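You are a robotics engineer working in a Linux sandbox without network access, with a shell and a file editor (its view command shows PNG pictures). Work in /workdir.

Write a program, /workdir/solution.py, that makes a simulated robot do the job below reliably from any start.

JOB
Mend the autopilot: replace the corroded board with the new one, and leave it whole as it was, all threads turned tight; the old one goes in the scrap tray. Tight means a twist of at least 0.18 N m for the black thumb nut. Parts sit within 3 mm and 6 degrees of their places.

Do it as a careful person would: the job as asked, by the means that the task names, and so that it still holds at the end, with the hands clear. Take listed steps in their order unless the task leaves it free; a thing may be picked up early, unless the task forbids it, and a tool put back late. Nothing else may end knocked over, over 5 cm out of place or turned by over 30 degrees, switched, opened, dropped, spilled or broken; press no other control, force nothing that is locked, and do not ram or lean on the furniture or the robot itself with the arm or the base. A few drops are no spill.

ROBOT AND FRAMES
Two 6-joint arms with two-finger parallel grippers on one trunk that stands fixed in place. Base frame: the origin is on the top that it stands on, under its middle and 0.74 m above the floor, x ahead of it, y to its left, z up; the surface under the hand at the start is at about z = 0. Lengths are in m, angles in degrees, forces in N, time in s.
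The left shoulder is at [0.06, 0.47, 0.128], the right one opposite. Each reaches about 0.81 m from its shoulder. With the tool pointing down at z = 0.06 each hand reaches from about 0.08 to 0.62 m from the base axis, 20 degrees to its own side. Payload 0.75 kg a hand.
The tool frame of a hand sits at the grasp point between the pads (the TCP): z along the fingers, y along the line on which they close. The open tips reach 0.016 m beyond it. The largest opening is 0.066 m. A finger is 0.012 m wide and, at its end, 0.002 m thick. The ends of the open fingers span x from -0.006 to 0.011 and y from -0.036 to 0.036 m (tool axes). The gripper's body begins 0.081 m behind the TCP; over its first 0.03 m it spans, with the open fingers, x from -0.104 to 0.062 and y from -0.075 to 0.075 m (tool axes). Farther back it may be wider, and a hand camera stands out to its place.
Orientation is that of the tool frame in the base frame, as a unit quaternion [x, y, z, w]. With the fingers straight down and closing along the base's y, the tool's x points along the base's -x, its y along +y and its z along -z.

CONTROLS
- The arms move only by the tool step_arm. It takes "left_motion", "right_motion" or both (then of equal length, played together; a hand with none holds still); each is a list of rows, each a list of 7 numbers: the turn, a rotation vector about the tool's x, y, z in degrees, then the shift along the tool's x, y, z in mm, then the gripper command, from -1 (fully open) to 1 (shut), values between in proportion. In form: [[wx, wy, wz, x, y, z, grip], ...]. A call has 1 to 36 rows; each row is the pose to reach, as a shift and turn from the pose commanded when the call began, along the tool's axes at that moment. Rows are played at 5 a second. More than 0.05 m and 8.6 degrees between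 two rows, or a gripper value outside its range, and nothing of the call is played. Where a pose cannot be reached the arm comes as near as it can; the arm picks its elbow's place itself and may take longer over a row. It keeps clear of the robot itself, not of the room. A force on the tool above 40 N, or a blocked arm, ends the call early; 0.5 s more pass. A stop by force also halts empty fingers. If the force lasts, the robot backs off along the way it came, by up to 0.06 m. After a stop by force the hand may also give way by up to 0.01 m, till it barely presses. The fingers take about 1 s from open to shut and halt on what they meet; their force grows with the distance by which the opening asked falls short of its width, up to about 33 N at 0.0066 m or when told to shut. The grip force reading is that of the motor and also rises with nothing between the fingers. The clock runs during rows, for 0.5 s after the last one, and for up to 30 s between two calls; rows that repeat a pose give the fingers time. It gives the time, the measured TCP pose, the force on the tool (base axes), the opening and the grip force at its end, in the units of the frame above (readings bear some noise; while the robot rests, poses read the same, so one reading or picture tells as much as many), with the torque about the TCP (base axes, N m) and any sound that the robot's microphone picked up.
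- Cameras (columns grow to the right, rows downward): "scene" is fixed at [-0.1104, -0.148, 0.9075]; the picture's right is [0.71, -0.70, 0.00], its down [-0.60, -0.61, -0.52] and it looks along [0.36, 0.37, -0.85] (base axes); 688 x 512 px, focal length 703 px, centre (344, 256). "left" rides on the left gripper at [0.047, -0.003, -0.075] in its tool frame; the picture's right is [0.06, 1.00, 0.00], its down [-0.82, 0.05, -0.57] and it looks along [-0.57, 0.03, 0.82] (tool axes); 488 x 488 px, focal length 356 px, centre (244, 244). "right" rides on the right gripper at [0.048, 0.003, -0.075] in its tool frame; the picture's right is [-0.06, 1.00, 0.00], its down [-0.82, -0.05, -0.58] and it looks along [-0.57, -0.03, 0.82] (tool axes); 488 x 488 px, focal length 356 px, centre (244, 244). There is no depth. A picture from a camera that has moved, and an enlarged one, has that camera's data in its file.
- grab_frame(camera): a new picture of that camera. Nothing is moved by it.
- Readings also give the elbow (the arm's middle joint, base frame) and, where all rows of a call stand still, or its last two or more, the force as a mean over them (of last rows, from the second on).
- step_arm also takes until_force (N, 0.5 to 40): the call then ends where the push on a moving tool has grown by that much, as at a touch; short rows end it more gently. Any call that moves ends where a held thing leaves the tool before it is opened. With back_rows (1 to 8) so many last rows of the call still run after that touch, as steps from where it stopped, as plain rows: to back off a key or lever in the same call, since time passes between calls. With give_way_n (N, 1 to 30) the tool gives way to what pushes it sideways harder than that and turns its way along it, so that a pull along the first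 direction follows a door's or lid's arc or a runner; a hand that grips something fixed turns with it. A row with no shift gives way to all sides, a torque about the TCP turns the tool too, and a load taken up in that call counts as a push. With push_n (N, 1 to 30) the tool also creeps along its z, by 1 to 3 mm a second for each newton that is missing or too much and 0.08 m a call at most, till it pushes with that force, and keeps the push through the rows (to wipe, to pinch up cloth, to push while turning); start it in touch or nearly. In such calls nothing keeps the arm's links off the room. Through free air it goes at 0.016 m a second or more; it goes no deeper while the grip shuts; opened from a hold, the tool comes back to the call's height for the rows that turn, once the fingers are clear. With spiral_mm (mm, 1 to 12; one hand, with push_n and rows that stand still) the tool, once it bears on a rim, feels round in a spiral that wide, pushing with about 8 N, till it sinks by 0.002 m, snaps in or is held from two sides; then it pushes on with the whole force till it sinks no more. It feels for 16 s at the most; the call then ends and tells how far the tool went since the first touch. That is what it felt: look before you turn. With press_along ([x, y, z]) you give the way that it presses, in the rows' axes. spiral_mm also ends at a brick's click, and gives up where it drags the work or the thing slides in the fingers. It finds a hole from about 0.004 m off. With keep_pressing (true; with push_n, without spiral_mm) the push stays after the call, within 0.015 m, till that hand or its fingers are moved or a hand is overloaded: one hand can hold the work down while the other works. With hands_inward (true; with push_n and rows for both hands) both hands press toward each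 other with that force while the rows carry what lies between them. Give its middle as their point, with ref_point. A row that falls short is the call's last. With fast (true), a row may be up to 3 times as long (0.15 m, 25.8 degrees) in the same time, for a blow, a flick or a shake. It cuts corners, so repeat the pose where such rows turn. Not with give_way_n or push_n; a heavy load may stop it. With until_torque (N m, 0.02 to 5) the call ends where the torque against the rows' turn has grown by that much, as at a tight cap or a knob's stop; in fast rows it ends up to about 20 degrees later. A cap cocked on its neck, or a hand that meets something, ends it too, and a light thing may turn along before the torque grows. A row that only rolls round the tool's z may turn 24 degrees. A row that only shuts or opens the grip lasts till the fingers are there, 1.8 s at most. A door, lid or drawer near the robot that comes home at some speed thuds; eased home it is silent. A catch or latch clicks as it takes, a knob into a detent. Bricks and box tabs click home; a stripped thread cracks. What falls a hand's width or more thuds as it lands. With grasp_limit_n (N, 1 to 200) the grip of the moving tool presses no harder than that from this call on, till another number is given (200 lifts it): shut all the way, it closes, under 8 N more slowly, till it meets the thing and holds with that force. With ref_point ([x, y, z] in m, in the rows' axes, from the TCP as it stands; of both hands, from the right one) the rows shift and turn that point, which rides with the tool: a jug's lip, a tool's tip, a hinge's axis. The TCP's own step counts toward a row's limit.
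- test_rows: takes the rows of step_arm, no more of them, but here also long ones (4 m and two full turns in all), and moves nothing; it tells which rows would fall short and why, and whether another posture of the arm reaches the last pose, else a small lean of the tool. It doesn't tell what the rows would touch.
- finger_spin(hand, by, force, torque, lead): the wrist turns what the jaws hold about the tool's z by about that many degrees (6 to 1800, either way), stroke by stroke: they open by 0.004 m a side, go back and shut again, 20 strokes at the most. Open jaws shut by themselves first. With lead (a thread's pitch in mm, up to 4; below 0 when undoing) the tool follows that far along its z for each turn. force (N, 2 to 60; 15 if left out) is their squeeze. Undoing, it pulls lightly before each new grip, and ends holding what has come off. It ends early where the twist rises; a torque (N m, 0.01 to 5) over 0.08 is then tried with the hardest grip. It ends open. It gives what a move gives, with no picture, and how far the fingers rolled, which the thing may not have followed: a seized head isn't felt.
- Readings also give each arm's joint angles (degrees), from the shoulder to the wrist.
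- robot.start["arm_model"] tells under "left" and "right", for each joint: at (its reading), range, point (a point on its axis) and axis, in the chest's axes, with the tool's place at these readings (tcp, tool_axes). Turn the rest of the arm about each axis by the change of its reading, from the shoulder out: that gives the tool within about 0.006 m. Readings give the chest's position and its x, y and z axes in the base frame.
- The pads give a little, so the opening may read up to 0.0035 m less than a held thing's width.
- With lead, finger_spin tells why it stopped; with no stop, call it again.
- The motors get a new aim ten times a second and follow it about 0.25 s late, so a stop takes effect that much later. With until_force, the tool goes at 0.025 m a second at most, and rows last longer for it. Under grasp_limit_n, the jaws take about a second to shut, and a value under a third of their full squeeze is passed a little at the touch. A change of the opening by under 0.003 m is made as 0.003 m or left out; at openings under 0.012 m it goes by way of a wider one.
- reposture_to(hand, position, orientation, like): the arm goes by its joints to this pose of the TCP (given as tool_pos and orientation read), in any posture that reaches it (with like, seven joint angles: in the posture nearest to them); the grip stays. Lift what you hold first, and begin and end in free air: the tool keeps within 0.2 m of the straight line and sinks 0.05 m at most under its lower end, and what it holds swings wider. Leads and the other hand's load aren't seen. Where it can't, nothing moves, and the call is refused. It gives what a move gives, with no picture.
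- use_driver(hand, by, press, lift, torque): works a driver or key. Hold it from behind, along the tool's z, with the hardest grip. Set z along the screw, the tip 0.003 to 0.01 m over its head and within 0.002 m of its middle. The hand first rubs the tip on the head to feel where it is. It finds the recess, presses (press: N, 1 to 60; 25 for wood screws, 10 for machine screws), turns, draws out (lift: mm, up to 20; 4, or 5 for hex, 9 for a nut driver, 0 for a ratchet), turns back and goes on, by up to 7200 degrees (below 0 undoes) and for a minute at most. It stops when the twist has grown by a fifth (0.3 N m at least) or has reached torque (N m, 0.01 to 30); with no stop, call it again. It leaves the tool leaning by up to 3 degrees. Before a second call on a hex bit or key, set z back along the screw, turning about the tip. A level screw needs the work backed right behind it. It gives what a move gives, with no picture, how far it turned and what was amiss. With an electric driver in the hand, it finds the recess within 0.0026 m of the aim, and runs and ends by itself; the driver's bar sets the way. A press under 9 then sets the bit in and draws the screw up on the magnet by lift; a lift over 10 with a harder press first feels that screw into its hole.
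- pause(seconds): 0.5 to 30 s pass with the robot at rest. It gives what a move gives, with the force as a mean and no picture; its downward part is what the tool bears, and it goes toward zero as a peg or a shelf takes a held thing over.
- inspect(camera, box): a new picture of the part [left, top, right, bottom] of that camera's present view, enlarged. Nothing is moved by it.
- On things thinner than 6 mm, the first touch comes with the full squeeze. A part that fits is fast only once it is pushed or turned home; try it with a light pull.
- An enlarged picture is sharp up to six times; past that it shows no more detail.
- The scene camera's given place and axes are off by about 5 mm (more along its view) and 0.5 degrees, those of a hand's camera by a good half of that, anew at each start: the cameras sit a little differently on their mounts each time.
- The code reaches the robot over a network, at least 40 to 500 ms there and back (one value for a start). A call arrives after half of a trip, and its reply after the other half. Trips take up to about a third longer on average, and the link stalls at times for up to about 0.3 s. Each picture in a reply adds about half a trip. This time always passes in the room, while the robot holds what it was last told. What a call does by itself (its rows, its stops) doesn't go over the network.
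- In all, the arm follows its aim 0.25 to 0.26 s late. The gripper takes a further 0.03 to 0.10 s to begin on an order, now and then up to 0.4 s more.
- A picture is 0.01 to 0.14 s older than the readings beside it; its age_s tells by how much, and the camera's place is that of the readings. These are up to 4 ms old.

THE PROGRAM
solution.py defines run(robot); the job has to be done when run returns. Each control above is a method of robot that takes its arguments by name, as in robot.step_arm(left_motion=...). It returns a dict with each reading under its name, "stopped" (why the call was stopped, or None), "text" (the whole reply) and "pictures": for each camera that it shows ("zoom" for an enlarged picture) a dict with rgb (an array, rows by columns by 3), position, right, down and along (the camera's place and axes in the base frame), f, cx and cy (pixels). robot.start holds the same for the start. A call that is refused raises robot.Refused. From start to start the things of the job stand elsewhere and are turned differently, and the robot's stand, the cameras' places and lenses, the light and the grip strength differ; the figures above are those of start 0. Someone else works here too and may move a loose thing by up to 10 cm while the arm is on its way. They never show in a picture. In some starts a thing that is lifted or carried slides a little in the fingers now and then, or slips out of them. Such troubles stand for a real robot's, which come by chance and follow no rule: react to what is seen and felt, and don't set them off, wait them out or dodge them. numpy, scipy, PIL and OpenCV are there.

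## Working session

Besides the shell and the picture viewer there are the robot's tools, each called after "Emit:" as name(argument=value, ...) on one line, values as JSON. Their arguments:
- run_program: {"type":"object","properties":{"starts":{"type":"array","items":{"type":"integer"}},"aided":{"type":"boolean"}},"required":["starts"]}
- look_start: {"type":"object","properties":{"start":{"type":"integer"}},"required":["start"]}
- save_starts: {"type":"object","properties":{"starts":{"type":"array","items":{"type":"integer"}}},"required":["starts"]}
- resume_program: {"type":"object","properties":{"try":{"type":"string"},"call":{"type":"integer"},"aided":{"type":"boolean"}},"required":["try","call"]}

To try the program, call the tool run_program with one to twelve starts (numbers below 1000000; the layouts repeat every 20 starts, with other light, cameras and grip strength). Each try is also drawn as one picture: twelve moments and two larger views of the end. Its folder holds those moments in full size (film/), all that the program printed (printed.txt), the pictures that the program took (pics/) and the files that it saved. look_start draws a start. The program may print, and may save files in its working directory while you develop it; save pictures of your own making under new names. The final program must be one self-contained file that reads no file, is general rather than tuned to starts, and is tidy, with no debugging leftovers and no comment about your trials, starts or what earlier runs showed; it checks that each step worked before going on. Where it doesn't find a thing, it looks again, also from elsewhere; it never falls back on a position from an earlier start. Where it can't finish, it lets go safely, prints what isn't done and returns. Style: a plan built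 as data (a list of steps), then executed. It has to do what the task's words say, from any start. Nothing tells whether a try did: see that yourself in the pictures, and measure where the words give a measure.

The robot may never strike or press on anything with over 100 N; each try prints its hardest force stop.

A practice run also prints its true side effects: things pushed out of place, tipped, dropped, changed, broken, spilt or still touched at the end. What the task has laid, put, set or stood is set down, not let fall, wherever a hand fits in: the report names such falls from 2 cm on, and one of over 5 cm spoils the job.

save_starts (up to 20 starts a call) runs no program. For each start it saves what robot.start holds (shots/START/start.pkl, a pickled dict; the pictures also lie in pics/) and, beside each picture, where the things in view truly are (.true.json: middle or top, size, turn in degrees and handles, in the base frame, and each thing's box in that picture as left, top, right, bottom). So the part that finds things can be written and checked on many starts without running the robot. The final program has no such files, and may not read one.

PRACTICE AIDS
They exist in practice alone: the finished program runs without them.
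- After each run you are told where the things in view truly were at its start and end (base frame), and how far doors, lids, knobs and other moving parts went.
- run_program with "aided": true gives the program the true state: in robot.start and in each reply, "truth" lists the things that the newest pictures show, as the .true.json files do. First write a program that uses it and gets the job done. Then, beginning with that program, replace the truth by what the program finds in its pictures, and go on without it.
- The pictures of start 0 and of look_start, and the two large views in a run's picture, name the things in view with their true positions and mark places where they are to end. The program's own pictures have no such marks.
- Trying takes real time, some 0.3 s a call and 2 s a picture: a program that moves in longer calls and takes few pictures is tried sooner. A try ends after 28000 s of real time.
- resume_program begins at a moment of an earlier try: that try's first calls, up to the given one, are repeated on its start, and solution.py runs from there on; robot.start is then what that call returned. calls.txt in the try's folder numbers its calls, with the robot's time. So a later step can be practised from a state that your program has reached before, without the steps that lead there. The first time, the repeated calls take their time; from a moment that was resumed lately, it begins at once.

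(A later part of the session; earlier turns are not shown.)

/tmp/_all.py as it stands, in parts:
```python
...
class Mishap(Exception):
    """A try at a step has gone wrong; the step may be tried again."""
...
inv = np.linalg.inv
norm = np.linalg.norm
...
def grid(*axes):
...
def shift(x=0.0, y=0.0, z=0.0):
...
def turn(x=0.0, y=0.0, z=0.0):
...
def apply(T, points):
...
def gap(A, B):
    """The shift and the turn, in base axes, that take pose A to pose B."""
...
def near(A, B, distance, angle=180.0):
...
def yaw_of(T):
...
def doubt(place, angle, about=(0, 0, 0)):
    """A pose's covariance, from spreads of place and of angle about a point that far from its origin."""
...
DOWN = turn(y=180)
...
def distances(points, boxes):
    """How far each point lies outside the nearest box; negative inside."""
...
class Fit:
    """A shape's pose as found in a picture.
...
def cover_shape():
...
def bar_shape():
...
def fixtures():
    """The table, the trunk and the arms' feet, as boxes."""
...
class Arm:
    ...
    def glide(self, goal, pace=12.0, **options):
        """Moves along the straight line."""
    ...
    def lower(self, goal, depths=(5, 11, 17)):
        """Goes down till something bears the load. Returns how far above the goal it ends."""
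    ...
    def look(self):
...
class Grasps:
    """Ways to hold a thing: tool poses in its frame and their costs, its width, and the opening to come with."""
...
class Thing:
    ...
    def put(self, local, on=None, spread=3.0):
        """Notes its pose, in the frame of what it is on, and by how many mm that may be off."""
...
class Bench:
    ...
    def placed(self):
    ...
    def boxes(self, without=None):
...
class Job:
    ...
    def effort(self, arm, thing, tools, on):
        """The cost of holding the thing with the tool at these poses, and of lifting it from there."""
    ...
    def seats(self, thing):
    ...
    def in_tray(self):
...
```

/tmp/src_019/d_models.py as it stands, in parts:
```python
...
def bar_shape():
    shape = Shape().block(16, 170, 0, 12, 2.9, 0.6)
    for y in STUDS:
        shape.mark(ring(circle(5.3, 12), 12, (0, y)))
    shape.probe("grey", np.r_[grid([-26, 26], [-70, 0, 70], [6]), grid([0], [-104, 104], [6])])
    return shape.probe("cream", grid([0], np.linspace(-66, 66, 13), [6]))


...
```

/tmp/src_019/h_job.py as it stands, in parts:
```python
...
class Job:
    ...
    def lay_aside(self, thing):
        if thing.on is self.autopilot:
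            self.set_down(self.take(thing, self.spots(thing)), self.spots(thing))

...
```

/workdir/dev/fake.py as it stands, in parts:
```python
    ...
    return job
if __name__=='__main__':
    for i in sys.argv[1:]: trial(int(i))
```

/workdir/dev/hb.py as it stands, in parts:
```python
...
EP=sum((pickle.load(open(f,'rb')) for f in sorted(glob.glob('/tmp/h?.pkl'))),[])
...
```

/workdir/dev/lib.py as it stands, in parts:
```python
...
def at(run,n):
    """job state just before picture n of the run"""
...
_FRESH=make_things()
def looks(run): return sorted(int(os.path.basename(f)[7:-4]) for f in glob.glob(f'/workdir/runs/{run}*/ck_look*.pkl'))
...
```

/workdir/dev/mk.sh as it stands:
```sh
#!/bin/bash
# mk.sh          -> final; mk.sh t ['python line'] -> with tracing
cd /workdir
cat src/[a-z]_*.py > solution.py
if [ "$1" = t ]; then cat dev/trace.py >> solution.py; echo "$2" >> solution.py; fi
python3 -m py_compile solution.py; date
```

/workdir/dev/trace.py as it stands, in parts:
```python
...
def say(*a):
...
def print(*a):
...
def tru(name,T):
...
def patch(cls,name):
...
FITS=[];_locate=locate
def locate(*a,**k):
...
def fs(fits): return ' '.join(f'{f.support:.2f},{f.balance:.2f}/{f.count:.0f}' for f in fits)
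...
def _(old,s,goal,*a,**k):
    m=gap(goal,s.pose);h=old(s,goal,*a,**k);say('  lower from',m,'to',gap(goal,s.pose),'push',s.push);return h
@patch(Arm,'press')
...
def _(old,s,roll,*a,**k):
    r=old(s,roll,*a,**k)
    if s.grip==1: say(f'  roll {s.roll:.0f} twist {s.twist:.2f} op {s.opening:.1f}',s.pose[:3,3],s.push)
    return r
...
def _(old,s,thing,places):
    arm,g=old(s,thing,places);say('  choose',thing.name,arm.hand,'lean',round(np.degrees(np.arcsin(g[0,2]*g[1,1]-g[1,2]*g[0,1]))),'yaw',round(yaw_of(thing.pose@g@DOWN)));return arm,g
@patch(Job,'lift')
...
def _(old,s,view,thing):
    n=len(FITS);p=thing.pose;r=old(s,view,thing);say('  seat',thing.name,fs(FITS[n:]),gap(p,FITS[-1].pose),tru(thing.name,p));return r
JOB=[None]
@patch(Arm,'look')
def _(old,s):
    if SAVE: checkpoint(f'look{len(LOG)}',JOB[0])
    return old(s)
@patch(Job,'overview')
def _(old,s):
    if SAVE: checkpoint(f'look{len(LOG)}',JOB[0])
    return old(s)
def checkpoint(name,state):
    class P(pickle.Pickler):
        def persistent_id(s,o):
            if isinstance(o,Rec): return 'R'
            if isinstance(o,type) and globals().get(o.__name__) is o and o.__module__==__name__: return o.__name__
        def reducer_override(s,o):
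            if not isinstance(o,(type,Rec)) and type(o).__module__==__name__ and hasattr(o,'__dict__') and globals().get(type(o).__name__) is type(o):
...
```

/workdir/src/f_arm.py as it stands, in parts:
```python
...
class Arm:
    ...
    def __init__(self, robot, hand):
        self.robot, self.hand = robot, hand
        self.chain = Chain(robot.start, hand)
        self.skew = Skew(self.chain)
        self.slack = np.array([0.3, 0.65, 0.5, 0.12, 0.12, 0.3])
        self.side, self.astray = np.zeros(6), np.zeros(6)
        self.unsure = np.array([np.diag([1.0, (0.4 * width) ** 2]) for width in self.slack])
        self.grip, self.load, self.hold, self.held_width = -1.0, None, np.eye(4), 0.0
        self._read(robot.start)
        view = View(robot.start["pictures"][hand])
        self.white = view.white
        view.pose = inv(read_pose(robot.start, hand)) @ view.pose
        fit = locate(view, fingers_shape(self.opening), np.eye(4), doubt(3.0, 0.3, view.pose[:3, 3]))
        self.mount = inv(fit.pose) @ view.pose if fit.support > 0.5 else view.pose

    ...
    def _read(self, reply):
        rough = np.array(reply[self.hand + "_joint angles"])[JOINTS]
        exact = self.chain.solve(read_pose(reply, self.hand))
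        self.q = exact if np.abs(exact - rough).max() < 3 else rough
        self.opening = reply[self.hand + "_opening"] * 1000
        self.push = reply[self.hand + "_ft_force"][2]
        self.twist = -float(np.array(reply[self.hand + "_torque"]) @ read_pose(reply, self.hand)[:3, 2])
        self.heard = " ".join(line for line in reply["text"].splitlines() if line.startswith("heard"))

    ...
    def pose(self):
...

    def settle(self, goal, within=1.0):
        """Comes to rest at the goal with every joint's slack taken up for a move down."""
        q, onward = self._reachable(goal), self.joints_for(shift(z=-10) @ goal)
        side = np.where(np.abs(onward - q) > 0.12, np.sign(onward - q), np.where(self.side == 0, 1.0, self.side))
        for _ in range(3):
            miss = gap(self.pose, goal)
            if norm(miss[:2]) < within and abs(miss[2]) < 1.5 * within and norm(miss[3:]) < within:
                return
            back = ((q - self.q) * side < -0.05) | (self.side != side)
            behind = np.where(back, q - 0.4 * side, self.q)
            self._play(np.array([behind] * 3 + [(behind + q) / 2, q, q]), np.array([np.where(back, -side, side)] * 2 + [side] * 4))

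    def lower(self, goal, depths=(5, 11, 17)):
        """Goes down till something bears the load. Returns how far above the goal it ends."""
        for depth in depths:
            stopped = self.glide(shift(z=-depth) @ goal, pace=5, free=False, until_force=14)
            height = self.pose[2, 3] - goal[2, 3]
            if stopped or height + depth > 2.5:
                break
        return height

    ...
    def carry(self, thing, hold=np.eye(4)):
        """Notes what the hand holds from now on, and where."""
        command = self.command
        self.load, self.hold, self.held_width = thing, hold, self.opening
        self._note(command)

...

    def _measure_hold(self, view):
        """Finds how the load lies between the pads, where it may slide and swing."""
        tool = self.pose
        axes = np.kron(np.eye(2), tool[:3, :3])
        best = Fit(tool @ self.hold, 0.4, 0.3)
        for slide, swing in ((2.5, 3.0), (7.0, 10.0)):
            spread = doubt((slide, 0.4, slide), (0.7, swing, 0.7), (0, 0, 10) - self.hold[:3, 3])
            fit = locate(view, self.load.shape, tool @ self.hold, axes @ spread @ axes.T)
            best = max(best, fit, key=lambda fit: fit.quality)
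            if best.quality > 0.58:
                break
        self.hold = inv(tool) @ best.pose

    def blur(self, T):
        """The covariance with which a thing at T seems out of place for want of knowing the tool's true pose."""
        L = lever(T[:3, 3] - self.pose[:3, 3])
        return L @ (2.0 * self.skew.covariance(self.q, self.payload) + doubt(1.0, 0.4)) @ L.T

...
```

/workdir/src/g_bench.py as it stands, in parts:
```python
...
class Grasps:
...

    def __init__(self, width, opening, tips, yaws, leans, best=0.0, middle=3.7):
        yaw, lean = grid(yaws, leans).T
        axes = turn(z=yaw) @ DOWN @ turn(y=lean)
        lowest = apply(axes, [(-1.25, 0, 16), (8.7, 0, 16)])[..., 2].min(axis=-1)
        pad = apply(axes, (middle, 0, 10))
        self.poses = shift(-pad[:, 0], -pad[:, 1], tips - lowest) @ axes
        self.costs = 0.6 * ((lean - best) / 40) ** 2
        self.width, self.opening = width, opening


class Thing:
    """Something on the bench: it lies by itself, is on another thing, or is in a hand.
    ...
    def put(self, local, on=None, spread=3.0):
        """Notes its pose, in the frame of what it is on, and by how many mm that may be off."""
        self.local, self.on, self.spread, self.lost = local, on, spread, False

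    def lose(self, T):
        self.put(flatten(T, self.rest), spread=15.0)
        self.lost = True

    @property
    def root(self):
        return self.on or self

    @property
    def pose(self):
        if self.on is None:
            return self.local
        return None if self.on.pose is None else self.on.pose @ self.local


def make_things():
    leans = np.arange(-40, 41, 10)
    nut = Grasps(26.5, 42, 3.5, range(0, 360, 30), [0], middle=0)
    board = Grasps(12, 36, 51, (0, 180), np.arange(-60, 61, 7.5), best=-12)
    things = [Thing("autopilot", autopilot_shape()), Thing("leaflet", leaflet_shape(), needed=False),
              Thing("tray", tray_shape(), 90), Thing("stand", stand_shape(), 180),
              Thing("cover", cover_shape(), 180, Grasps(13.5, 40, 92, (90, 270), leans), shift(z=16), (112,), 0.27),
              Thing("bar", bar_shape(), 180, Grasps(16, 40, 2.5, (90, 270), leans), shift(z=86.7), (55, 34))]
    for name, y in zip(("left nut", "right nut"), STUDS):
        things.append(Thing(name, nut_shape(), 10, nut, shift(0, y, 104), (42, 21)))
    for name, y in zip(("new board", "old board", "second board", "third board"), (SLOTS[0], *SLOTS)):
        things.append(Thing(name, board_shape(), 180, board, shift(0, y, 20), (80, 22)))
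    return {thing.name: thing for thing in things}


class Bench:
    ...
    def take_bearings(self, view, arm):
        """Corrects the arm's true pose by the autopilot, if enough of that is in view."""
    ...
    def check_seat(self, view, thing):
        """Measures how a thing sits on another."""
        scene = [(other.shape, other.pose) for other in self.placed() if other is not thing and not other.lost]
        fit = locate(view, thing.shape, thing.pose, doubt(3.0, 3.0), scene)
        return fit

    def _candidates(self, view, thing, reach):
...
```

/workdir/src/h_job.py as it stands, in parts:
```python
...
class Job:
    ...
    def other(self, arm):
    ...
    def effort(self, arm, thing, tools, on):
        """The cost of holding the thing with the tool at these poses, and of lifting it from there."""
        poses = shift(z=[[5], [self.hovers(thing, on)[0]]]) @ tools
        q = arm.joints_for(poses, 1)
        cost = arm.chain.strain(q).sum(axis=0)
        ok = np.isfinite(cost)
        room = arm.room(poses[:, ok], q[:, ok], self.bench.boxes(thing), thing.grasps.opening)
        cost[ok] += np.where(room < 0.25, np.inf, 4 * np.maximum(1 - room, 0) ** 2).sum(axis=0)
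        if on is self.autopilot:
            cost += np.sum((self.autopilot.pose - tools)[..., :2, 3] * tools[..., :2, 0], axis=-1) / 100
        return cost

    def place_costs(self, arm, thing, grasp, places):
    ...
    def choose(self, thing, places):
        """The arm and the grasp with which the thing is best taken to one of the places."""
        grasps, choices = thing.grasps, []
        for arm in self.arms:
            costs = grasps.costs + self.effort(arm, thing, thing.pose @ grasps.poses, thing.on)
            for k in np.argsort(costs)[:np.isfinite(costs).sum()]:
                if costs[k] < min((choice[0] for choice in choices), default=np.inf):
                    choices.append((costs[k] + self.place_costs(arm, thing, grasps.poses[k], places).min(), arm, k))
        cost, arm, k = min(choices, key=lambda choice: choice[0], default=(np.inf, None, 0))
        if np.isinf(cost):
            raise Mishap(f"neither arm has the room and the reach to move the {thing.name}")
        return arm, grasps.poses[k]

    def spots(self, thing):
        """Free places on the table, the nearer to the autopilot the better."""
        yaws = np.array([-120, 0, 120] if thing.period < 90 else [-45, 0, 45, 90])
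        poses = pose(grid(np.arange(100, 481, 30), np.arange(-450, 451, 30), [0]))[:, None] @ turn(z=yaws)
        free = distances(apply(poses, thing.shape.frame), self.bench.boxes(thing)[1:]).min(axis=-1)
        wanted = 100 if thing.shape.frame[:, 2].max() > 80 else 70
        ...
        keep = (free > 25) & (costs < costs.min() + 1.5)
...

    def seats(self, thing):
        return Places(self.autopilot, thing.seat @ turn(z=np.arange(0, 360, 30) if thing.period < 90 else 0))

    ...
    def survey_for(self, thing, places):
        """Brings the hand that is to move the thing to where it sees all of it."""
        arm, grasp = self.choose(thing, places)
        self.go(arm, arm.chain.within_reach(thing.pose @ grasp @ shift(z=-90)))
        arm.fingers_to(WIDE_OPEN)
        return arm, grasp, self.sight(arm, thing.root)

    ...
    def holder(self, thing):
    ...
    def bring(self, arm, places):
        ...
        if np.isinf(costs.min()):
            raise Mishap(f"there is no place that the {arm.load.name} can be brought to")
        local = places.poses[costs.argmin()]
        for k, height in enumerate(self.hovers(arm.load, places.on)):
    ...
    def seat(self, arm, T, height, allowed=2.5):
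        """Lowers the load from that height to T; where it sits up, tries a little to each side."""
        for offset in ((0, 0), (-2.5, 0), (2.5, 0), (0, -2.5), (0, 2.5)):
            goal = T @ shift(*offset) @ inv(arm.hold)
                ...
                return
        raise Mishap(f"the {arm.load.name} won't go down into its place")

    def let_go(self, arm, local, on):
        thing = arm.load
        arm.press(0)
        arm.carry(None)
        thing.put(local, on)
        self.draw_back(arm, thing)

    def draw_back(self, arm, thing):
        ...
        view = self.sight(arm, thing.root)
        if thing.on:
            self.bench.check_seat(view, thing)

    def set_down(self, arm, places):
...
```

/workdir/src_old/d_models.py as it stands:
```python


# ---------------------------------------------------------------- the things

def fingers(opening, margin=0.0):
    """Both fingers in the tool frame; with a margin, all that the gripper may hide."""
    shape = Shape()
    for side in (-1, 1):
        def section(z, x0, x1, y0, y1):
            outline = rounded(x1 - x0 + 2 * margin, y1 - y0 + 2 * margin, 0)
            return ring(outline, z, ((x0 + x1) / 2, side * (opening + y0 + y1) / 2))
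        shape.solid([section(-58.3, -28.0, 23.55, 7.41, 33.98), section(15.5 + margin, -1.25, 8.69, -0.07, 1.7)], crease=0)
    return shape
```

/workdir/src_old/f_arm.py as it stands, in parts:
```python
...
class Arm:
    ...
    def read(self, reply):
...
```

```bash
cd /workdir; sed -i 's/Shape().block(16, 170, 0, 12, 2.9, 0.6)/Shape().block(16.15, 170, 0, 12, 2.9, 0.6)/' src/d_models.py; (OMP_NUM_THREADS=1 python3 /tmp/t2.py bar > /tmp/o1; OMP_NUM_THREADS=1 python3 /tmp/t2.py cover >/tmp/o2) & OMP_NUM_THREADS=1 python3 /tmp/t2.py nut > /tmp/o3; wait; tail -n 5 /tmp/o1; awk 'NR%2==0' /tmp/o2 | head -14; tail -n 5 /tmp/o2; awk 'NR%6==0' /tmp/o3; tail -n 5 /tmp/o3
```

```text
[[ 0.1  -0.08  0.72  0.14  0.29  0.78  0.73  0.4 ]
 [ 0.06 -0.77  0.74  0.03  0.29  0.79  0.43  0.44]
 [ 0.06 -0.09  0.63  0.19  0.31  0.78  0.73  0.45]
 [ 0.09 -0.08  0.2   0.14  0.29  0.7   0.48  0.4 ]
 [ 0.09 -0.21  0.09  0.02  0.3   1.04  0.44  0.43]]
25 l  -1 -1.8  0.6 -0.8 -0.5 | -1.8  0.5  1.5 -0.5 | -1.9  0.5  1.6  0.2 | [0.17 0.66 0.68]
29 r   0 -1.2 -2.2 -0.2 -0.6 | -1.1 -2.0  1.3 -0.6 | -1.2 -1.5  0.8  0.0 | [0.14 0.65 0.66]
31 l   0 -1.0 -0.4  0.8 -0.8 | -1.1 -0.5  0.0 -0.7 | -1.2 -1.5 -1.3 -1.0 | [0.52 0.58 0.64]
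36 r   0 -0.3 -0.6  0.0  0.5 | -0.4 -0.4 -0.6  0.5 | -0.3 -0.0 -1.0  1.0 | [0.55 0.58 0.61]
27 r  -0 -0.0  0.8  0.3 -0.5 |  0.0  0.7 -0.4 -0.5 |  0.0  0.7 -0.4 -0.2 | [0.56 0.61 0.61]
41 r  -1 -0.7  2.1 -2.3  0.5 | -0.6  2.0 -1.7  0.5 | -0.5 -0.3  1.3  1.7 | [0.34 0.4  0.64]
43 l  -0 -1.9  0.6  1.5  0.0 | -1.9  0.6  1.4  0.1 | -1.9  0.6  1.4  0.4 | [0.62 0.62 0.63]
46 r  -0  0.4 -1.0  0.7  0.0 |  0.3 -1.0  0.2  0.0 |  0.4  0.1 -1.1 -0.6 | [0.6  0.64 0.68]
49 r  -0  0.8  0.5 -0.1  0.3 |  0.7  0.6 -0.8  0.1 | -0.5  1.1  0.9  0.2 | [0.32 0.52 0.65]
51 l   0 -0.2 -0.7  0.7 -0.6 | -0.2 -0.7  0.1 -0.5 | -0.2 -0.8 -0.1 -0.1 | [0.55 0.63 0.61]
[[-0.25  0.03  0.34 -0.05  0.81  0.92  0.74  0.46]
 [-0.34  0.07 -0.08 -0.04  0.8   0.85  0.78  0.83]
 [-0.25  0.02  0.31 -0.03  0.82  0.93  0.73  0.46]
 [-0.29  0.04 -0.02 -0.05  0.81  0.91  0.65  0.47]
 [-0.34  0.07 -0.06 -0.01  0.8   0.87  0.78  0.75]]Traceback (most recent call last):
  File "/tmp/t2.py", line 12, in <module>
    rows=np.array(rows);ok=np.abs(rows[:,0,2])<3
                                  ~~~~^^^^^^^
IndexError: too many indices for array: array is 1-dimensional, but 3 were indexed
```

```bash
cd /workdir; cat > /tmp/t3.py <<'E'
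exec(open('/workdir/dev/hb.py').read())
import collections
print(collections.Counter((ep['name'],len(ep['looks']),ep['looks'][-1]['ok'],ep['looks'][-1]['t'] is None) for ep in EP))
E
OMP_NUM_THREADS=1 python3 /tmp/t3.py; grep -h "hold .* nut" runs/020_start4[0-3]/trace.txt | cut -c1-120 | head -24
```

```text
Counter({('cover', 1, False, False): 40, ('new board', 2, True, False): 27, ('bar', 2, True, False): 25, ('right nut', 2, True, False): 24, ('right nut', 1, False, False): 23, ('left nut', 2, True, False): 23, ('old board', 1, False, False): 22, ('bar', 1, False, False): 19, ('left nut', 1, False, False): 18, ('left nut', 1, True, False): 9, ('bar', 1, True, False): 8, ('cover', 1, True, False): 6, ('cover', 2, False, False): 5, ('old board', 1, True, False): 5, ('right nut', 1, True, False): 4})
[48]   hold left nut 0.69,0.61/77 [ 0.7  0.  -1.9 -0.1 -0.6  0. ] err [ 0.8  1.8 -0.3] yaw -70 tilt 1
[97]   hold right nut 0.70,0.65/77 [-1.1  0.1 -1.8  0.3  1.4  0. ] err [-1.3 -2.7 -0.1] yaw -74 tilt 1
[248]   hold right nut 0.70,0.67/74 [-0.6  0.1  0.8  0.  -0.4  0. ] err [-1.   0.  -0.3] yaw -73 tilt 0
[250]   hold right nut 0.68,0.63/71 [-0.  -0.   0.1  0.1  0.1 -0. ] err [-1.3 -0.7  0.2] yaw -73 tilt 1
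[256]   hold right nut 0.66,0.62/60 [-0.2 -0.1  4.5  0.  -0.6  0. ] err [-0.9  0.8  0.3] yaw -76 tilt 0
[46]   hold left nut 0.69,0.61/78 [ 0.5 -0.   0.4 -0.3 -0.1 -0. ] err [-0.9  1.4 -0.8] yaw -73 tilt 1
[99]   hold right nut 0.67,0.61/73 [ 2.7  0.  -3.5  0.2  2.1 -0. ] err [ 0.2 -1.  -0.5] yaw -73 tilt 0
[265]   hold right nut 0.69,0.62/74 [ 0.4 -0.   0.5  0.3  0.2 -0. ] err [-0.  -0.4 -0.8] yaw -73 tilt 1
[267]   hold right nut 0.63,0.55/68 [-1.  -0.   1.  -0.  -1.6 -0. ] err [ 0.3  1.4 -1. ] yaw -73 tilt 0
[324]   hold left nut 0.62,0.58/68 [-0.5 -0.   1.  -0.1 -0.8  0. ] err [-0.1 -0.3 -0.2] yaw -73 tilt 1
[326]   hold left nut 0.59,0.54/65 0.60,0.55/64 [-0.3  0.   0.5 -0.  -0.2 -0. ] err [ 0.9  0.1 -0.9] yaw -72 tilt 1
[46]   hold left nut 0.72,0.68/72 [ 0.5  0.  -0.2 -0.1  1.7  0. ] err [-0.9  1.3  2.2] yaw -64 tilt 0
[95]   hold right nut 0.71,0.63/77 [-0.2 -0.1  0.4  0.1 -0.2  0. ] err [-1.6 -1.5 -0.7] yaw -74 tilt 1
[379]   hold right nut 0.66,0.63/70 [-1.2 -0.1  2.1 -0.1 -0.9 -0. ] err [-1.2  0.2 -1.5] yaw -74 tilt 1
[381]   hold right nut 0.69,0.62/72 [-0.3  0.   0.4 -0.  -0.4  0. ] err [-1.2  0.5 -1.4] yaw -74 tilt 1
[435]   hold left nut 0.66,0.60/72 [-0.6  0.   0.4  0.1 -0.8 -0.1] err [ 0.9  0.5 -0.2] yaw -63 tilt 0
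[437]   hold left nut 0.66,0.62/72 [-0.2 -0.  -0.1  0.1 -1.1 -0. ] err [ 1.2  0.3 -0.6] yaw -63 tilt 1
[56]   hold left nut 0.67,0.59/77 [-0.   0.   0.2 -0.2  0.4  0. ] err [-1.6 -0.3  1.5] yaw -72 tilt 0
[106]   hold right nut 0.72,0.65/72 [ 1.   0.1 -1.   0.3  1.9 -0. ] err [ 0.  -0.8 -0.2] yaw -72 tilt 0
[261]   hold right nut 0.69,0.65/72 [ 0.4  0.1 -0.6  0.  -0.3 -0. ] err [ 0.  -0.  -0.5] yaw -74 tilt 1
[263]   hold right nut 0.69,0.64/71 [-1.1 -0.1  1.1 -0.  -1.5 -0. ] err [-0.4  1.  -0.6] yaw -74 tilt 1
[319]   hold left nut 0.68,0.61/75 [-0.1 -0.1  1.8  0.   2.4 -0. ] err [-0.1  0.6 -0.9] yaw -74 tilt 1
[321]   hold left nut 0.63,0.57/69 [-0.1 -0.1  0.2  0.1  0.5 -0. ] err [-0.4  0.5 -0.6] yaw -74 tilt 1
```

```bash
cd /workdir; python3 - <<'E'
import re
s=open('src/f_arm.py').read()
old=s[s.index('    def _measure_hold'):s.index('    def blur')]
new='''    def _measure_hold(self, view):
        """Finds how the load lies between the pads. It may have slid down; that it has swung needs clear signs."""
        tool, anchor = self.pose, self.anchor
        axes = np.kron(np.eye(2), tool[:3, :3])
        best, margin = Fit(tool @ self.hold, 0.4, 0.3), 0.0
        for slide, swing in ((0.4, 0.25), (2.5, 3.0), (7.0, 10.0)):
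            spread = doubt((slide, 0.4, slide), (0.7, swing, 0.7), (0, 0, 10) - anchor[:3, 3])
            fit = locate(view, self.load.shape, tool @ anchor, axes @ spread @ axes.T + doubt((0, 0, 5), 0))
            if fit.quality > best.quality + margin:
                best, self.hold = fit, inv(tool) @ fit.pose
                self.anchor = self.hold if margin else anchor
            if best.quality > (0.58 if margin else 0.7 + self.jarred):
                break
            margin = 0.02 if self.jarred else 0.1
        self.jarred = False

'''
s=s.replace(old,new)
s=s.replace('''        self.load, self.hold, self.held_width = thing, hold, self.opening
''','''        self.load, self.held_width = thing, self.opening
        self.hold, self.anchor, self.jarred = hold, hold, False
''')
s=s.replace('''        self.grip, self.load, self.hold, self.held_width = -1.0, None, np.eye(4), 0.0
''','''        self.grip, self.load, self.held_width = -1.0, None, 0.0
        self.hold, self.anchor, self.jarred = np.eye(4), np.eye(4), False
''')
s=s.replace('''        for depth in depths:
            stopped''','''        self.jarred = True
        for depth in depths:
            stopped''')
s=s.replace('''        for _ in range(3):
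            miss = gap(self.pose, goal)
            if norm(miss[:2]) < within and abs(miss[2]) < 1.5 * within and norm(miss[3:]) < within:''','''        for _ in range(5):
            miss = gap(self.pose, goal)
            if norm(miss[:2]) < within and abs(miss[2]) < 2 * within and norm(miss[3:]) < 0.8 * within:''')
s=s.replace("def settle(self, goal, within=1.0):","def settle(self, goal, within):")
s=s.replace('''        self.push = reply[self.hand + "_ft_force"][2]\n''','')
open('src/f_arm.py','w').write(s)
s=open('dev/trace.py').read()
s=s.replace("'push',s.push","'push',s.robot.last[s.hand+'_ft_force'][2]").replace(",s.pose[:3,3],s.push)",",s.pose[:3,3])")
open('dev/trace.py','w').write(s)
E
cat > /tmp/t4.py <<'E'
exec(open('/workdir/dev/lib.py').read())
run='020_start40';job=at(run,looks(run)[-1]);B=job.bench
for t in B.placed(): print(t.name,t.pose[:3,3],round(yaw_of(t.pose)),t.on.name if t.on else '',t.lost)
nut=B['left nut']
def feas(leans):
    G=Grasps(26.5,42,3.5,range(0,360,30),leans,middle=0)
    xs=np.arange(600,-1,-30);ys=np.arange(450,-451,-30)
    for x in xs:
        row=''
        for y in ys:
            T=shift(x,y)
            if distances(apply(T,nut.shape.frame),B.boxes(nut)[1:]).min()<3: row+=' #';continue
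            c=[job.effort(a,nut,T@G.poses,None).min() for a in job.arms];c=min(c)
            row+=' .' if np.isinf(c) else f' {min(int(c),9)}'
        print(f'{x:4d}',row)
feas([0]);print();feas([-40,-20,0,20,40])
E
OMP_NUM_THREADS=1 python3 /tmp/t4.py
```

```text
autopilot [355.44  53.05   0.  ] -1  False
leaflet [598.13  52.29   0.  ] -19  False
tray [275.17 389.54   0.  ] 20  False
stand [ 276.81 -161.47    0.  ] 16  False
cover [355.44  53.05  16.  ] -1 autopilot False
bar [355.44  53.05  86.7 ] -1 autopilot False
left nut [187.93  59.02   0.  ] 120  True
right nut [354.66 -22.95 104.  ] -1 autopilot False
new board [355.44  53.05  20.  ] -1 autopilot False
old board [275.17 389.54   4.  ] 50 tray False
second board [355.88  95.05  20.  ] -1 autopilot False
third board [355.01  11.05  20.  ] -1 autopilot False
 600  0 0 0 0 2 . # # # # # # # # # # # # # # # # . . 1 0 0 0 0 0 0
 570  0 0 0 0 0 2 # # # # # # # # # # # # # # # # . 0 0 0 0 0 0 0 0
 540  0 0 0 0 0 0 1 3 # # # # # # # # # # # # # . . 0 0 0 0 0 0 0 0
 510  0 0 0 0 0 0 0 0 0 1 # # # # # # # # # # # . . 0 0 0 0 0 0 0 0
 480  0 0 0 0 0 0 0 0 0 0 0 1 2 # # # # # # # . . 3 0 0 0 0 0 0 0 0
 450  0 0 0 0 0 0 0 0 0 . . . . . . . # # # # . . 1 0 0 0 0 0 0 0 0
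 420  0 0 0 0 0 0 0 0 . . # # # # # # # . . 2 1 0 0 0 0 0 0 0 0 0 0
 390  0 0 0 0 0 0 0 0 . # # # # # # # # # . 1 0 0 0 0 0 0 0 0 0 0 0
 360  0 0 # # # 0 0 0 . # # # # # # # # # . 1 0 0 0 0 0 0 0 0 0 0 0
 330  # # # # # 0 0 0 . # # # # # # # # # . # # # 0 0 0 0 0 0 0 0 0
 300  # # # # # 0 0 0 . . # # # # # # # # . # # # 0 0 0 0 0 0 0 0 0
 270  # # # # # # 0 0 2 . . . . . . . . . 2 # # # # 0 0 0 0 0 0 0 0
 240  # # # # # # 0 0 0 1 2 . . . . . . 1 0 # # # # 0 0 0 0 0 0 0 0
 210  # # # # # 0 0 0 0 0 0 0 0 0 0 0 0 0 0 0 0 0 0 0 0 0 1 . . . .
 180  . # . . . 1 0 0 0 0 0 0 0 0 0 0 0 0 0 0 0 0 0 0 0 1 . . . . .
 150  # # # # . 2 0 0 0 0 0 0 0 0 0 0 0 0 0 0 0 0 0 0 0 2 . # # # #
 120  # # # # . 2 0 0 0 0 0 0 0 0 0 0 0 0 0 0 0 0 0 0 0 2 . # # # #
  90  # # # # . 2 0 0 0 0 0 0 1 3 . . . 3 1 0 0 0 0 0 0 2 . # # # #
  60  # # # # . 2 0 0 0 0 0 0 1 # # # # # 1 0 0 0 0 0 0 2 . # # # #
  30  # # # # . 2 0 0 0 0 0 1 . # # # # # . 1 0 0 0 0 0 2 . # # # #
   0  # # # # . 2 0 0 0 0 0 1 . # # # # # . 1 0 0 0 0 0 2 . # # # #

 600  0 0 0 0 0 0 # # # # # # # # # # # # # # # # 0 0 0 0 0 0 0 0 0
 570  0 0 0 0 0 0 # # # # # # # # # # # # # # # # 0 0 0 0 0 0 0 0 0
 540  0 0 0 0 0 0 0 0 # # # # # # # # # # # # # 0 0 0 0 0 0 0 0 0 0
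 510  0 0 0 0 0 0 0 0 0 0 # # # # # # # # # # # 0 0 0 0 0 0 0 0 0 0
 480  0 0 0 0 0 0 0 0 0 0 0 1 2 # # # # # # # 0 0 0 0 0 0 0 0 0 0 0
 450  0 0 0 0 0 0 0 0 0 0 0 1 . . . . # # # # 0 0 0 0 0 0 0 0 0 0 0
 420  0 0 0 0 0 0 0 0 0 0 # # # # # # # . 0 0 0 0 0 0 0 0 0 0 0 0 0
 390  0 0 0 0 0 0 0 0 0 # # # # # # # # # 0 0 0 0 0 0 0 0 0 0 0 0 0
 360  0 0 # # # 0 0 0 0 # # # # # # # # # 0 0 0 0 0 0 0 0 0 0 0 0 0
 330  # # # # # 0 0 0 0 # # # # # # # # # 0 # # # 0 0 0 0 0 0 0 0 0
 300  # # # # # 0 0 0 0 0 # # # # # # # # 0 # # # 0 0 0 0 0 0 0 0 0
 270  # # # # # # 0 0 0 0 0 0 0 0 0 0 0 0 0 # # # # 0 0 0 0 0 0 0 0
 240  # # # # # # 0 0 0 0 0 0 0 0 0 0 0 0 0 # # # # 0 0 0 0 0 0 0 0
 210  # # # # # 0 0 0 0 0 0 0 0 0 0 0 0 0 0 0 0 0 0 0 0 0 0 0 0 0 0
 180  . # . 2 0 0 0 0 0 0 0 0 0 0 0 0 0 0 0 0 0 0 0 0 0 0 0 0 0 0 0
 150  # # # # 0 0 0 0 0 0 0 0 0 0 0 0 0 0 0 0 0 0 0 0 0 0 0 # # # #
 120  # # # # 0 0 0 0 0 0 0 0 0 0 0 0 0 0 0 0 0 0 0 0 0 0 0 # # # #
  90  # # # # 0 0 0 0 0 0 0 0 0 0 0 0 0 0 0 0 0 0 0 0 0 0 0 # # # #
  60  # # # # 0 0 0 0 0 0 0 0 0 # # # # # 0 0 0 0 0 0 0 0 0 # # # #
  30  # # # # 0 0 0 0 0 0 0 0 0 # # # # # 0 0 0 0 0 0 0 0 0 # # # #
   0  # # # # 0 0 0 0 0 0 0 0 0 # # # # # 0 0 0 0 0 0 0 0 0 # # # #
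```

```bash
cd /workdir; tail -n 22 runs/020_start40/trace.txt | cut -c1-170; python3 - <<'E'
s=open('src/h_job.py').read()
def rep(a,b):
    global s
    assert s.count(a)==1,a
    s=s.replace(a,b)
rep('''        if on is self.autopilot:
            cost += np.sum((self.autopilot.pose - tools)[..., :2, 3] * tools[..., :2, 0], axis=-1) / 100
''','''        if on is self.autopilot:
            cost += np.sum((self.autopilot.pose - tools)[..., :2, 3] * tools[..., :2, 0], axis=-1) / 100
            cost[thing.threaded & (tools[..., 2, 2] > -0.99)] = np.inf
''')
rep('''        """The arm and the grasp with which the thing is best taken to one of the places."""''',
'''        """The arm and the grasp with which the thing is best taken to one of the places, if there are any."""''')
rep('''        if np.isinf(cost):
            raise Mishap(f"neither arm has the room and the reach to move the {thing.name}")
        return arm, grasps.poses[k]
''','''        return (arm, grasps.poses[k]) if np.isfinite(cost) else None
''')
rep('''        arm, grasp = self.choose(thing, places)
''','''        choice = self.choose(thing, places) or self.choose(thing, self.spots(thing))
        if not choice:
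            raise Mishap(f"neither arm has the room and the reach to move the {thing.name}")
        arm, grasp = choice
''')
rep('''            raise Mishap(f"there is no place that the {arm.load.name} can be brought to")
''','''            thing = arm.load
            if places.on:
                self.set_down(arm, self.spots(thing))
            raise Mishap(f"the {thing.name} can't be brought to its place in this grip")
''')
rep("thing.period < 90 else [-45","thing.threaded else [-45")
rep("if thing.period < 90 else 0","if thing.threaded else 0")
rep(s[s.index('        for offset in ((0, 0), (-2.5'):s.index('        raise Mishap(f"the {arm.load.name} won')],'''        for x, y in ((0, 0), (-1.8, 0), (1.8, 0), (0, -1.8), (0, 1.8), (-3.6, 0), (3.6, 0)):
            offset = pose(turn(z=yaw_of(arm.pose @ DOWN))[:3, :2] @ (x, y))
            if x or y:
                arm.glide(shift(z=height + 8) @ offset @ T @ inv(arm.hold), pace=9)
                self.bench.take_bearings(arm.look(), arm)
            goal = offset @ T @ inv(arm.hold)
            arm.settle(shift(z=height) @ goal, within=0.7)
            if arm.lower(goal) < allowed:
                return
''')
open('src/h_job.py','w').write(s)
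s=open('src/g_bench.py').read()
rep("nut = Grasps(26.5, 42, 3.5, range(0, 360, 30), [0], middle=0)","nut = Grasps(26.5, 42, 3.5, range(0, 360, 30), (0, -20, 20, -40, 40), middle=0)")
rep("shift(z=86.7), (55, 34))","shift(z=86.7), (55, 31))")
rep('''    @property
    def root(self):''','''    @property
    def threaded(self):
        return self.period < 90

    @property
    def root(self):''')
open('src/g_bench.py','w').write(s)
s=open('dev/trace.py').read()
rep("arm,g=old(s,thing,places);say(","r=old(s,thing,places)\n    if not r: say('  choose',thing.name,'NONE');return r\n    arm,g=r;say(")
open('dev/trace.py','w').write(s)
E
```

```text
[290]   roll -122 twist -0.23 op 26.3 [357.7 -22.8 124.2] 0.8
[294]   roll -153 twist 0.20 op 26.1 [355.8 -22.2 124.2] 1.5
[295]   roll -145 twist 0.32 op 26.1 [355.5 -22.4 124.2] -0.2
[296]   roll -137 twist 0.45 op 26.3 [355.2 -22.9 124.3] -0.1
[297]   roll -129 twist 0.41 op 26.5 [356.5 -22.5 124.3] -0.5
[301]   bearings right True 0.75,0.69/237 [-0.4 -0.4 -0.1 -0.1  0.1 -0.1] at [355.8 -20.5 177.8]
[301]   seat right nut 0.67,0.63/51 [ 0.2  0.4 -0.3  1.1 -1.9 -0.1] err [-0.8  0.   0. ] yaw 24 tilt 0
[301] STEP 14 screw the left nut on tight t 777.6 wall 803
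[302]   choose left nut left lean 0 yaw -150
[305]   find left nut left True 0.76,0.70/53 0.76,0.69/52 0.20,0.13/9 0.27,0.23/12 agr 1.00 [187.9  59.    0. ] 120 moved [-0.7  0.2  0.2] err [-0.5  2.   0. ] yaw -71 ti
[308]   find left nut left True 0.00,0.02/0 0.78,0.67/46 0.23,0.19/13 0.27,0.17/16 agr 1.00 [97.4 39.6  0. ] 120 moved [-90.6 -19.4  -0.5] err [-0.1  2.5 -0. ] yaw -86 ti
[308] PRINT   the left nut isn't where it was
[313]   bearings left True 0.81,0.76/348 [ 0.4  1.   0.7 -0.1 -0.1 -0. ] at [165.2 128.7 293.6]
[313]   find left nut left True 0.00,0.05/0 0.94,0.82/32 0.32,0.26/11 0.17,0.08/6 agr 1.00 [97.3 40.8  0. ] 120 moved [-90.7 -18.3  -0.2] err [-0.2  3.7  0. ] yaw -86 til
[313] PRINT   neither arm has the room and the reach to move the left nut
[313] PRINT   neither arm has the room and the reach to move the left nut
[313] PRINT   neither arm has the room and the reach to move the left nut
[313] PRINT   neither arm has the room and the reach to move the left nut
[313] PRINT   neither arm has the room and the reach to move the left nut
[313] PRINT   neither arm has the room and the reach to move the left nut
[313] PRINT   neither arm has the room and the reach to move the left nut
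[314] PRINT STOPPED 8 tries have failed
```

```bash
cd /workdir; cat > dev/shove.py <<'E'
# planner under random shoves: uses the state before a step of earlier runs
exec(open('/workdir/dev/lib.py').read())
import collections
rng=np.random.default_rng(0);C=collections.Counter()
def state(run,step):
    class U(pickle.Unpickler):
        def persistent_load(s,i): return None if i=='R' else globals()[i]
    _,job,off=U(open(f'/workdir/runs/{run}/ck_{step}.pkl','rb')).load()
    for t in job.bench.things.values():
        f=_FRESH[t.name];t.shape=f.shape;t.grasps=f.grasps;t.hovers=f.hovers
    return job
if __name__=='__main__':
  for run in sys.argv[2:]:
    for step,name in ((8,'tray'),(10,'stand'),(11,'bar'),(12,'cover'),(13,'right nut'),(14,'left nut')):
        if not os.path.exists(f'/workdir/runs/{run}/ck_{step}.pkl'): continue
        job=state(run,step);B=job.bench;root=B[name];T0=root.pose;n=0
        thing={'tray':B['old board'],'stand':B['new board']}.get(name,root)
        for a in rng.uniform(0,2*np.pi,40):
            T=shift(100*np.cos(a),100*np.sin(a))@T0
            others=fixtures()[1:]+[(t.pose@m,h) for t in B.placed() if t.root is not root for m,h in t.shape.boxes]
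            if distances(apply(T,root.shape.frame),others).min()<10: continue
            root.put(T);places=job.in_tray() if name=='tray' else job.seats(thing)
            r='direct' if job.choose(thing,places) else 'relay' if job.choose(thing,job.spots(thing)) else 'none'
            C[name,r]+=1
            if r!='direct': print(run,name,r,T0[:2,3].round(),T[:2,3].round(),round(yaw_of(T)),flush=True)
            n+=1
            if n>=int(sys.argv[1]): break
  print(sorted(C.items()))
E
(OMP_NUM_THREADS=1 python3 dev/shove.py 5 020_start4{0..5} > /tmp/o1 2>&1 & OMP_NUM_THREADS=1 python3 dev/shove.py 5 020_start4{6..9} 020_start5{0,1} > /tmp/o2 2>&1; wait); cat /tmp/o1 /tmp/o2
```

```text
020_start40 bar none [461. 302.] [375. 353.] 1
020_start40 right nut relay [189. -58.] [ 99. -15.] -120
020_start40 right nut relay [189. -58.] [ 90. -51.] -120
020_start40 left nut relay [189.  59.] [100.  12.] 120
020_start41 right nut relay [159.  64.] [241. 120.] -120
020_start41 right nut relay [159.  64.] [207. -23.] -120
020_start41 right nut relay [159.  64.] [205. 153.] -120
020_start41 right nut relay [159.  64.] [211. -21.] -120
020_start41 left nut relay [129. -33.] [  96. -128.] -120
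020_start41 left nut relay [129. -33.] [  82. -121.] -120
020_start41 left nut relay [129. -33.] [ 183. -118.] -120
020_start42 left nut relay [161.  -0.] [246.  52.] -120
020_start43 right nut relay [161.  62.] [216. -21.] -120
020_start43 right nut relay [161.  62.] [ 94. 137.] -120
020_start43 right nut relay [161.  62.] [215. -21.] -120
020_start43 right nut relay [161.  62.] [135. 159.] -120
020_start43 left nut relay [130. -32.] [76. 53.] -120
020_start43 left nut relay [130. -32.] [213.  23.] -120
020_start43 left nut relay [130. -32.] [ 163. -126.] -120
020_start44 left nut relay [190.  28.] [90. 14.] 120
020_start44 left nut relay [190.  28.] [273. -28.] 120
020_start45 stand relay [276. -73.] [ 222. -157.] 15
[(('bar', 'direct'), 24), (('bar', 'none'), 1), (('cover', 'direct'), 25), (('left nut', 'direct'), 15), (('left nut', 'relay'), 10), (('right nut', 'direct'), 15), (('right nut', 'relay'), 10), (('stand', 'direct'), 29), (('stand', 'relay'), 1), (('tray', 'direct'), 30)]
020_start47 right nut relay [ 281. -330.] [ 311. -235.] 120
020_start48 right nut relay [ 311. -210.] [ 385. -143.] 120
020_start48 left nut relay [159.  -1.] [218.  79.] 120
020_start48 left nut relay [159.  -1.] [222. -78.] 120
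020_start48 left nut relay [159.  -1.] [236. -65.] 120
020_start49 left nut relay [159. 149.] [259. 149.] 120
020_start50 left nut relay [190.  -1.] [244. -85.] 121
020_start50 left nut relay [190.  -1.] [ 91. -14.] 121
020_start51 bar none [128.   2.] [189. -78.] 0
020_start51 right nut relay [ 100. -147.] [ 92. -47.] -121
020_start51 right nut relay [ 100. -147.] [164. -70.] -121
020_start51 right nut relay [ 100. -147.] [ 198. -166.] -121
[(('bar', 'direct'), 29), (('bar', 'none'), 1), (('cover', 'direct'), 30), (('left nut', 'direct'), 24), (('left nut', 'relay'), 6), (('right nut', 'direct'), 25), (('right nut', 'relay'), 5), (('stand', 'direct'), 30), (('tray', 'direct'), 30)]
```

```bash
cd /workdir; python3 - <<'E'
s=open('src/g_bench.py').read()
def rep(a,b):
    global s
    assert s.count(a)==1,a
    s=s.replace(a,b)
rep('''leans, best=0.0, middle=3.7):
        yaw, lean = grid(yaws, leans).T
''','''leans, along=(0,), best=0.0, middle=3.7):
        yaw, lean, along = grid(yaws, leans, along).T
''')
rep("shift(-pad[:, 0], -pad[:, 1], tips - lowest)","shift(-pad[:, 0], along - pad[:, 1], tips - lowest)")
rep("0.6 * ((lean - best) / 40) ** 2","0.6 * ((lean - best) / 40) ** 2 + np.abs(along) / 10")
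rep('''          Thing("bar", bar_shape(), 180, Grasps(16, 40, 2.5, (90, 270), leans), shift(z=86.7), (55, 31))]''','''          Thing("bar", bar_shape(), 180, bar, shift(z=86.7), (55, 31))]''')
rep('''Thing("cover", cover_shape(), 180, Grasps(13.5, 40, 92, (90, 270), leans), shift''','''Thing("cover", cover_shape(), 180, cover, shift''')
rep('''    nut = Grasps(''','''    cover = Grasps(13.5, 40, 92, (90, 270), leans)
    bar = Grasps(16, 36, 2.5, (90, 270), leans, along=(0, -55, 55))
    nut = Grasps(''')
open('src/g_bench.py','w').write(s)
E
cat > /tmp/t5.py <<'E'
exec(open('/workdir/dev/shove.py').read().split("if __name__")[0])
for run,p in (('020_start40',(375,353)),('020_start51',(189,-78))):
    job=state(run,11);b=job.bench['bar'];b.put(shift(*p));r=job.choose(b,job.seats(b)) or job.choose(b,job.spots(b));print(r and (r[0].hand,r[1][:3,3],r[1][:3,2]))
E
OMP_NUM_THREADS=1 python3 /tmp/t5.py; OMP_NUM_THREADS=1 python3 dev/fake.py 0 5 | cut -c1-900
```

```text
('left', array([  0.  , -48.1 ,  17.96]), array([-0.  , -0.34, -0.94]))
('right', array([ -0.  , -56.8 ,  20.71]), array([ 0.  ,  0.5 , -0.87]))
0 calls 189 rows 1734 pics 44 cpu 14.7 left nut:l lean 0 y-90 e-0.8/0.4 ->(190,60,120) | right nut:r lean 0 y90 e-0.4/0.5 ->(190,-60,-120) | cover:r lean 40 y90 e-0.0/1.1 ->(400,-330,-45) | bar:l lean 10 y-90 e0.0/0.7 ->(460,300,0) | old board:l lean 15 y0 e0.0/0.0 ->(0,0,30) | new board:r lean 38 y0 e0.0/0.2 | bar:l lean 10 y-90 e0.0/0.0 | cover:r lean 40 y90 e0.0/-0.0 | right nut:r lean 0 y180 e0.0/-0.4 | left nut:l lean 0 y90 e0.0/-0.8
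5 calls 186 rows 1632 pics 44 cpu 14.5 left nut:l lean 0 y-90 e-0.8/0.4 ->(190,150,120) | right nut:l lean 0 y60 e-0.5/0.5 ->(190,30,120) | cover:l lean 40 y-90 e-0.0/2.2 ->(100,-210,0) | bar:l lean 0 y-90 e0.0/0.7 ->(430,420,0) | old board:l lean 8 y0 e0.0/0.0 ->(0,0,75) | new board:l lean 38 y0 e1.2/-0.0 | bar:l lean 0 y-90 e0.0/0.0 | cover:l lean 40 y-90 e0.2/-0.0 | right nut:l lean 0 y90 e0.0/-0.5 | left nut:l lean 0 y90 e0.0/-0.8
```

```bash
cd /workdir; python3 - <<'E'
s=open('src/g_bench.py').read()
def rep(a,b):
    global s
    assert s.count(a)==1,a
    s=s.replace(a,b)
rep('''        """Measures how a thing sits on another."""
        scene = [(other.shape, other.pose) for other in self.placed() if other is not thing and not other.lost]
        fit = locate(view, thing.shape, thing.pose, doubt(3.0, 3.0), scene)
        return fit
''','''        """Sees that a part sits in its place in the autopilot."""
        scene = [(other.shape, other.pose) for other in self.placed() if other is not thing and not other.lost]
        fit = locate(view, thing.shape, thing.pose, doubt(3.0, 3.0), scene)
        if fit.quality < 0.3:
            raise Mishap(f"the {thing.name} isn't seen in its place")
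        if fit.quality > 0.5 and not near(fit.pose, thing.pose, 6, 6):
            thing.put(inv(self.autopilot.pose) @ fit.pose, self.autopilot)
            raise Mishap(f"the {thing.name} doesn't sit right")
''')
open('src/g_bench.py','w').write(s)
s=open('src/h_job.py').read()
rep('''        if thing.on:
            self.bench.check_seat''','''        if thing.on is self.autopilot:
            self.bench.check_seat''')
open('src/h_job.py','w').write(s)
s=open('dev/trace.py').read()
rep('''    n=len(FITS);p=thing.pose;r=old(s,view,thing);say('  seat',thing.name,fs(FITS[n:]),gap(p,FITS[-1].pose),tru(thing.name,p));return r
''','''    n=len(FITS);p=thing.pose
    try: return old(s,view,thing)
    finally: say('  seat',thing.name,fs(FITS[n:]),gap(p,FITS[-1].pose),tru(thing.name,p))
FORCE=set()
@patch(Job,'take')
def _(old,s,thing,places):
    if thing.name in FORCE and places.on is s.autopilot and not s.holder(thing):
        FORCE.discard(thing.name);g=thing.grasps;keep=g.costs.copy();rng=np.random.default_rng(int(abs(thing.pose[0,3])*1000))
        if thing.threaded: g.costs=keep+np.where(np.abs(g.poses[:,2,2]+np.cos(np.radians(rng.choice([20,40]))))<0.01,0,50)
        if thing.name=='bar': g.costs=keep+np.where(np.abs(g.poses[:,1,3])>30,0,50)
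        say('FORCED relay',thing.name)
        try: arm=old(s,thing,places if thing.name=='bar' else s.spots(thing))
        finally: g.costs=keep
        if thing.name=='new board': s.set_down(arm,s.spots(thing))
    return old(s,thing,places)
''')
open('dev/trace.py','w').write(s)
E
bash dev/mk.sh t "FORCE={'right nut','left nut','bar','new board'}"
```

```text
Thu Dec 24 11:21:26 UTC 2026
```

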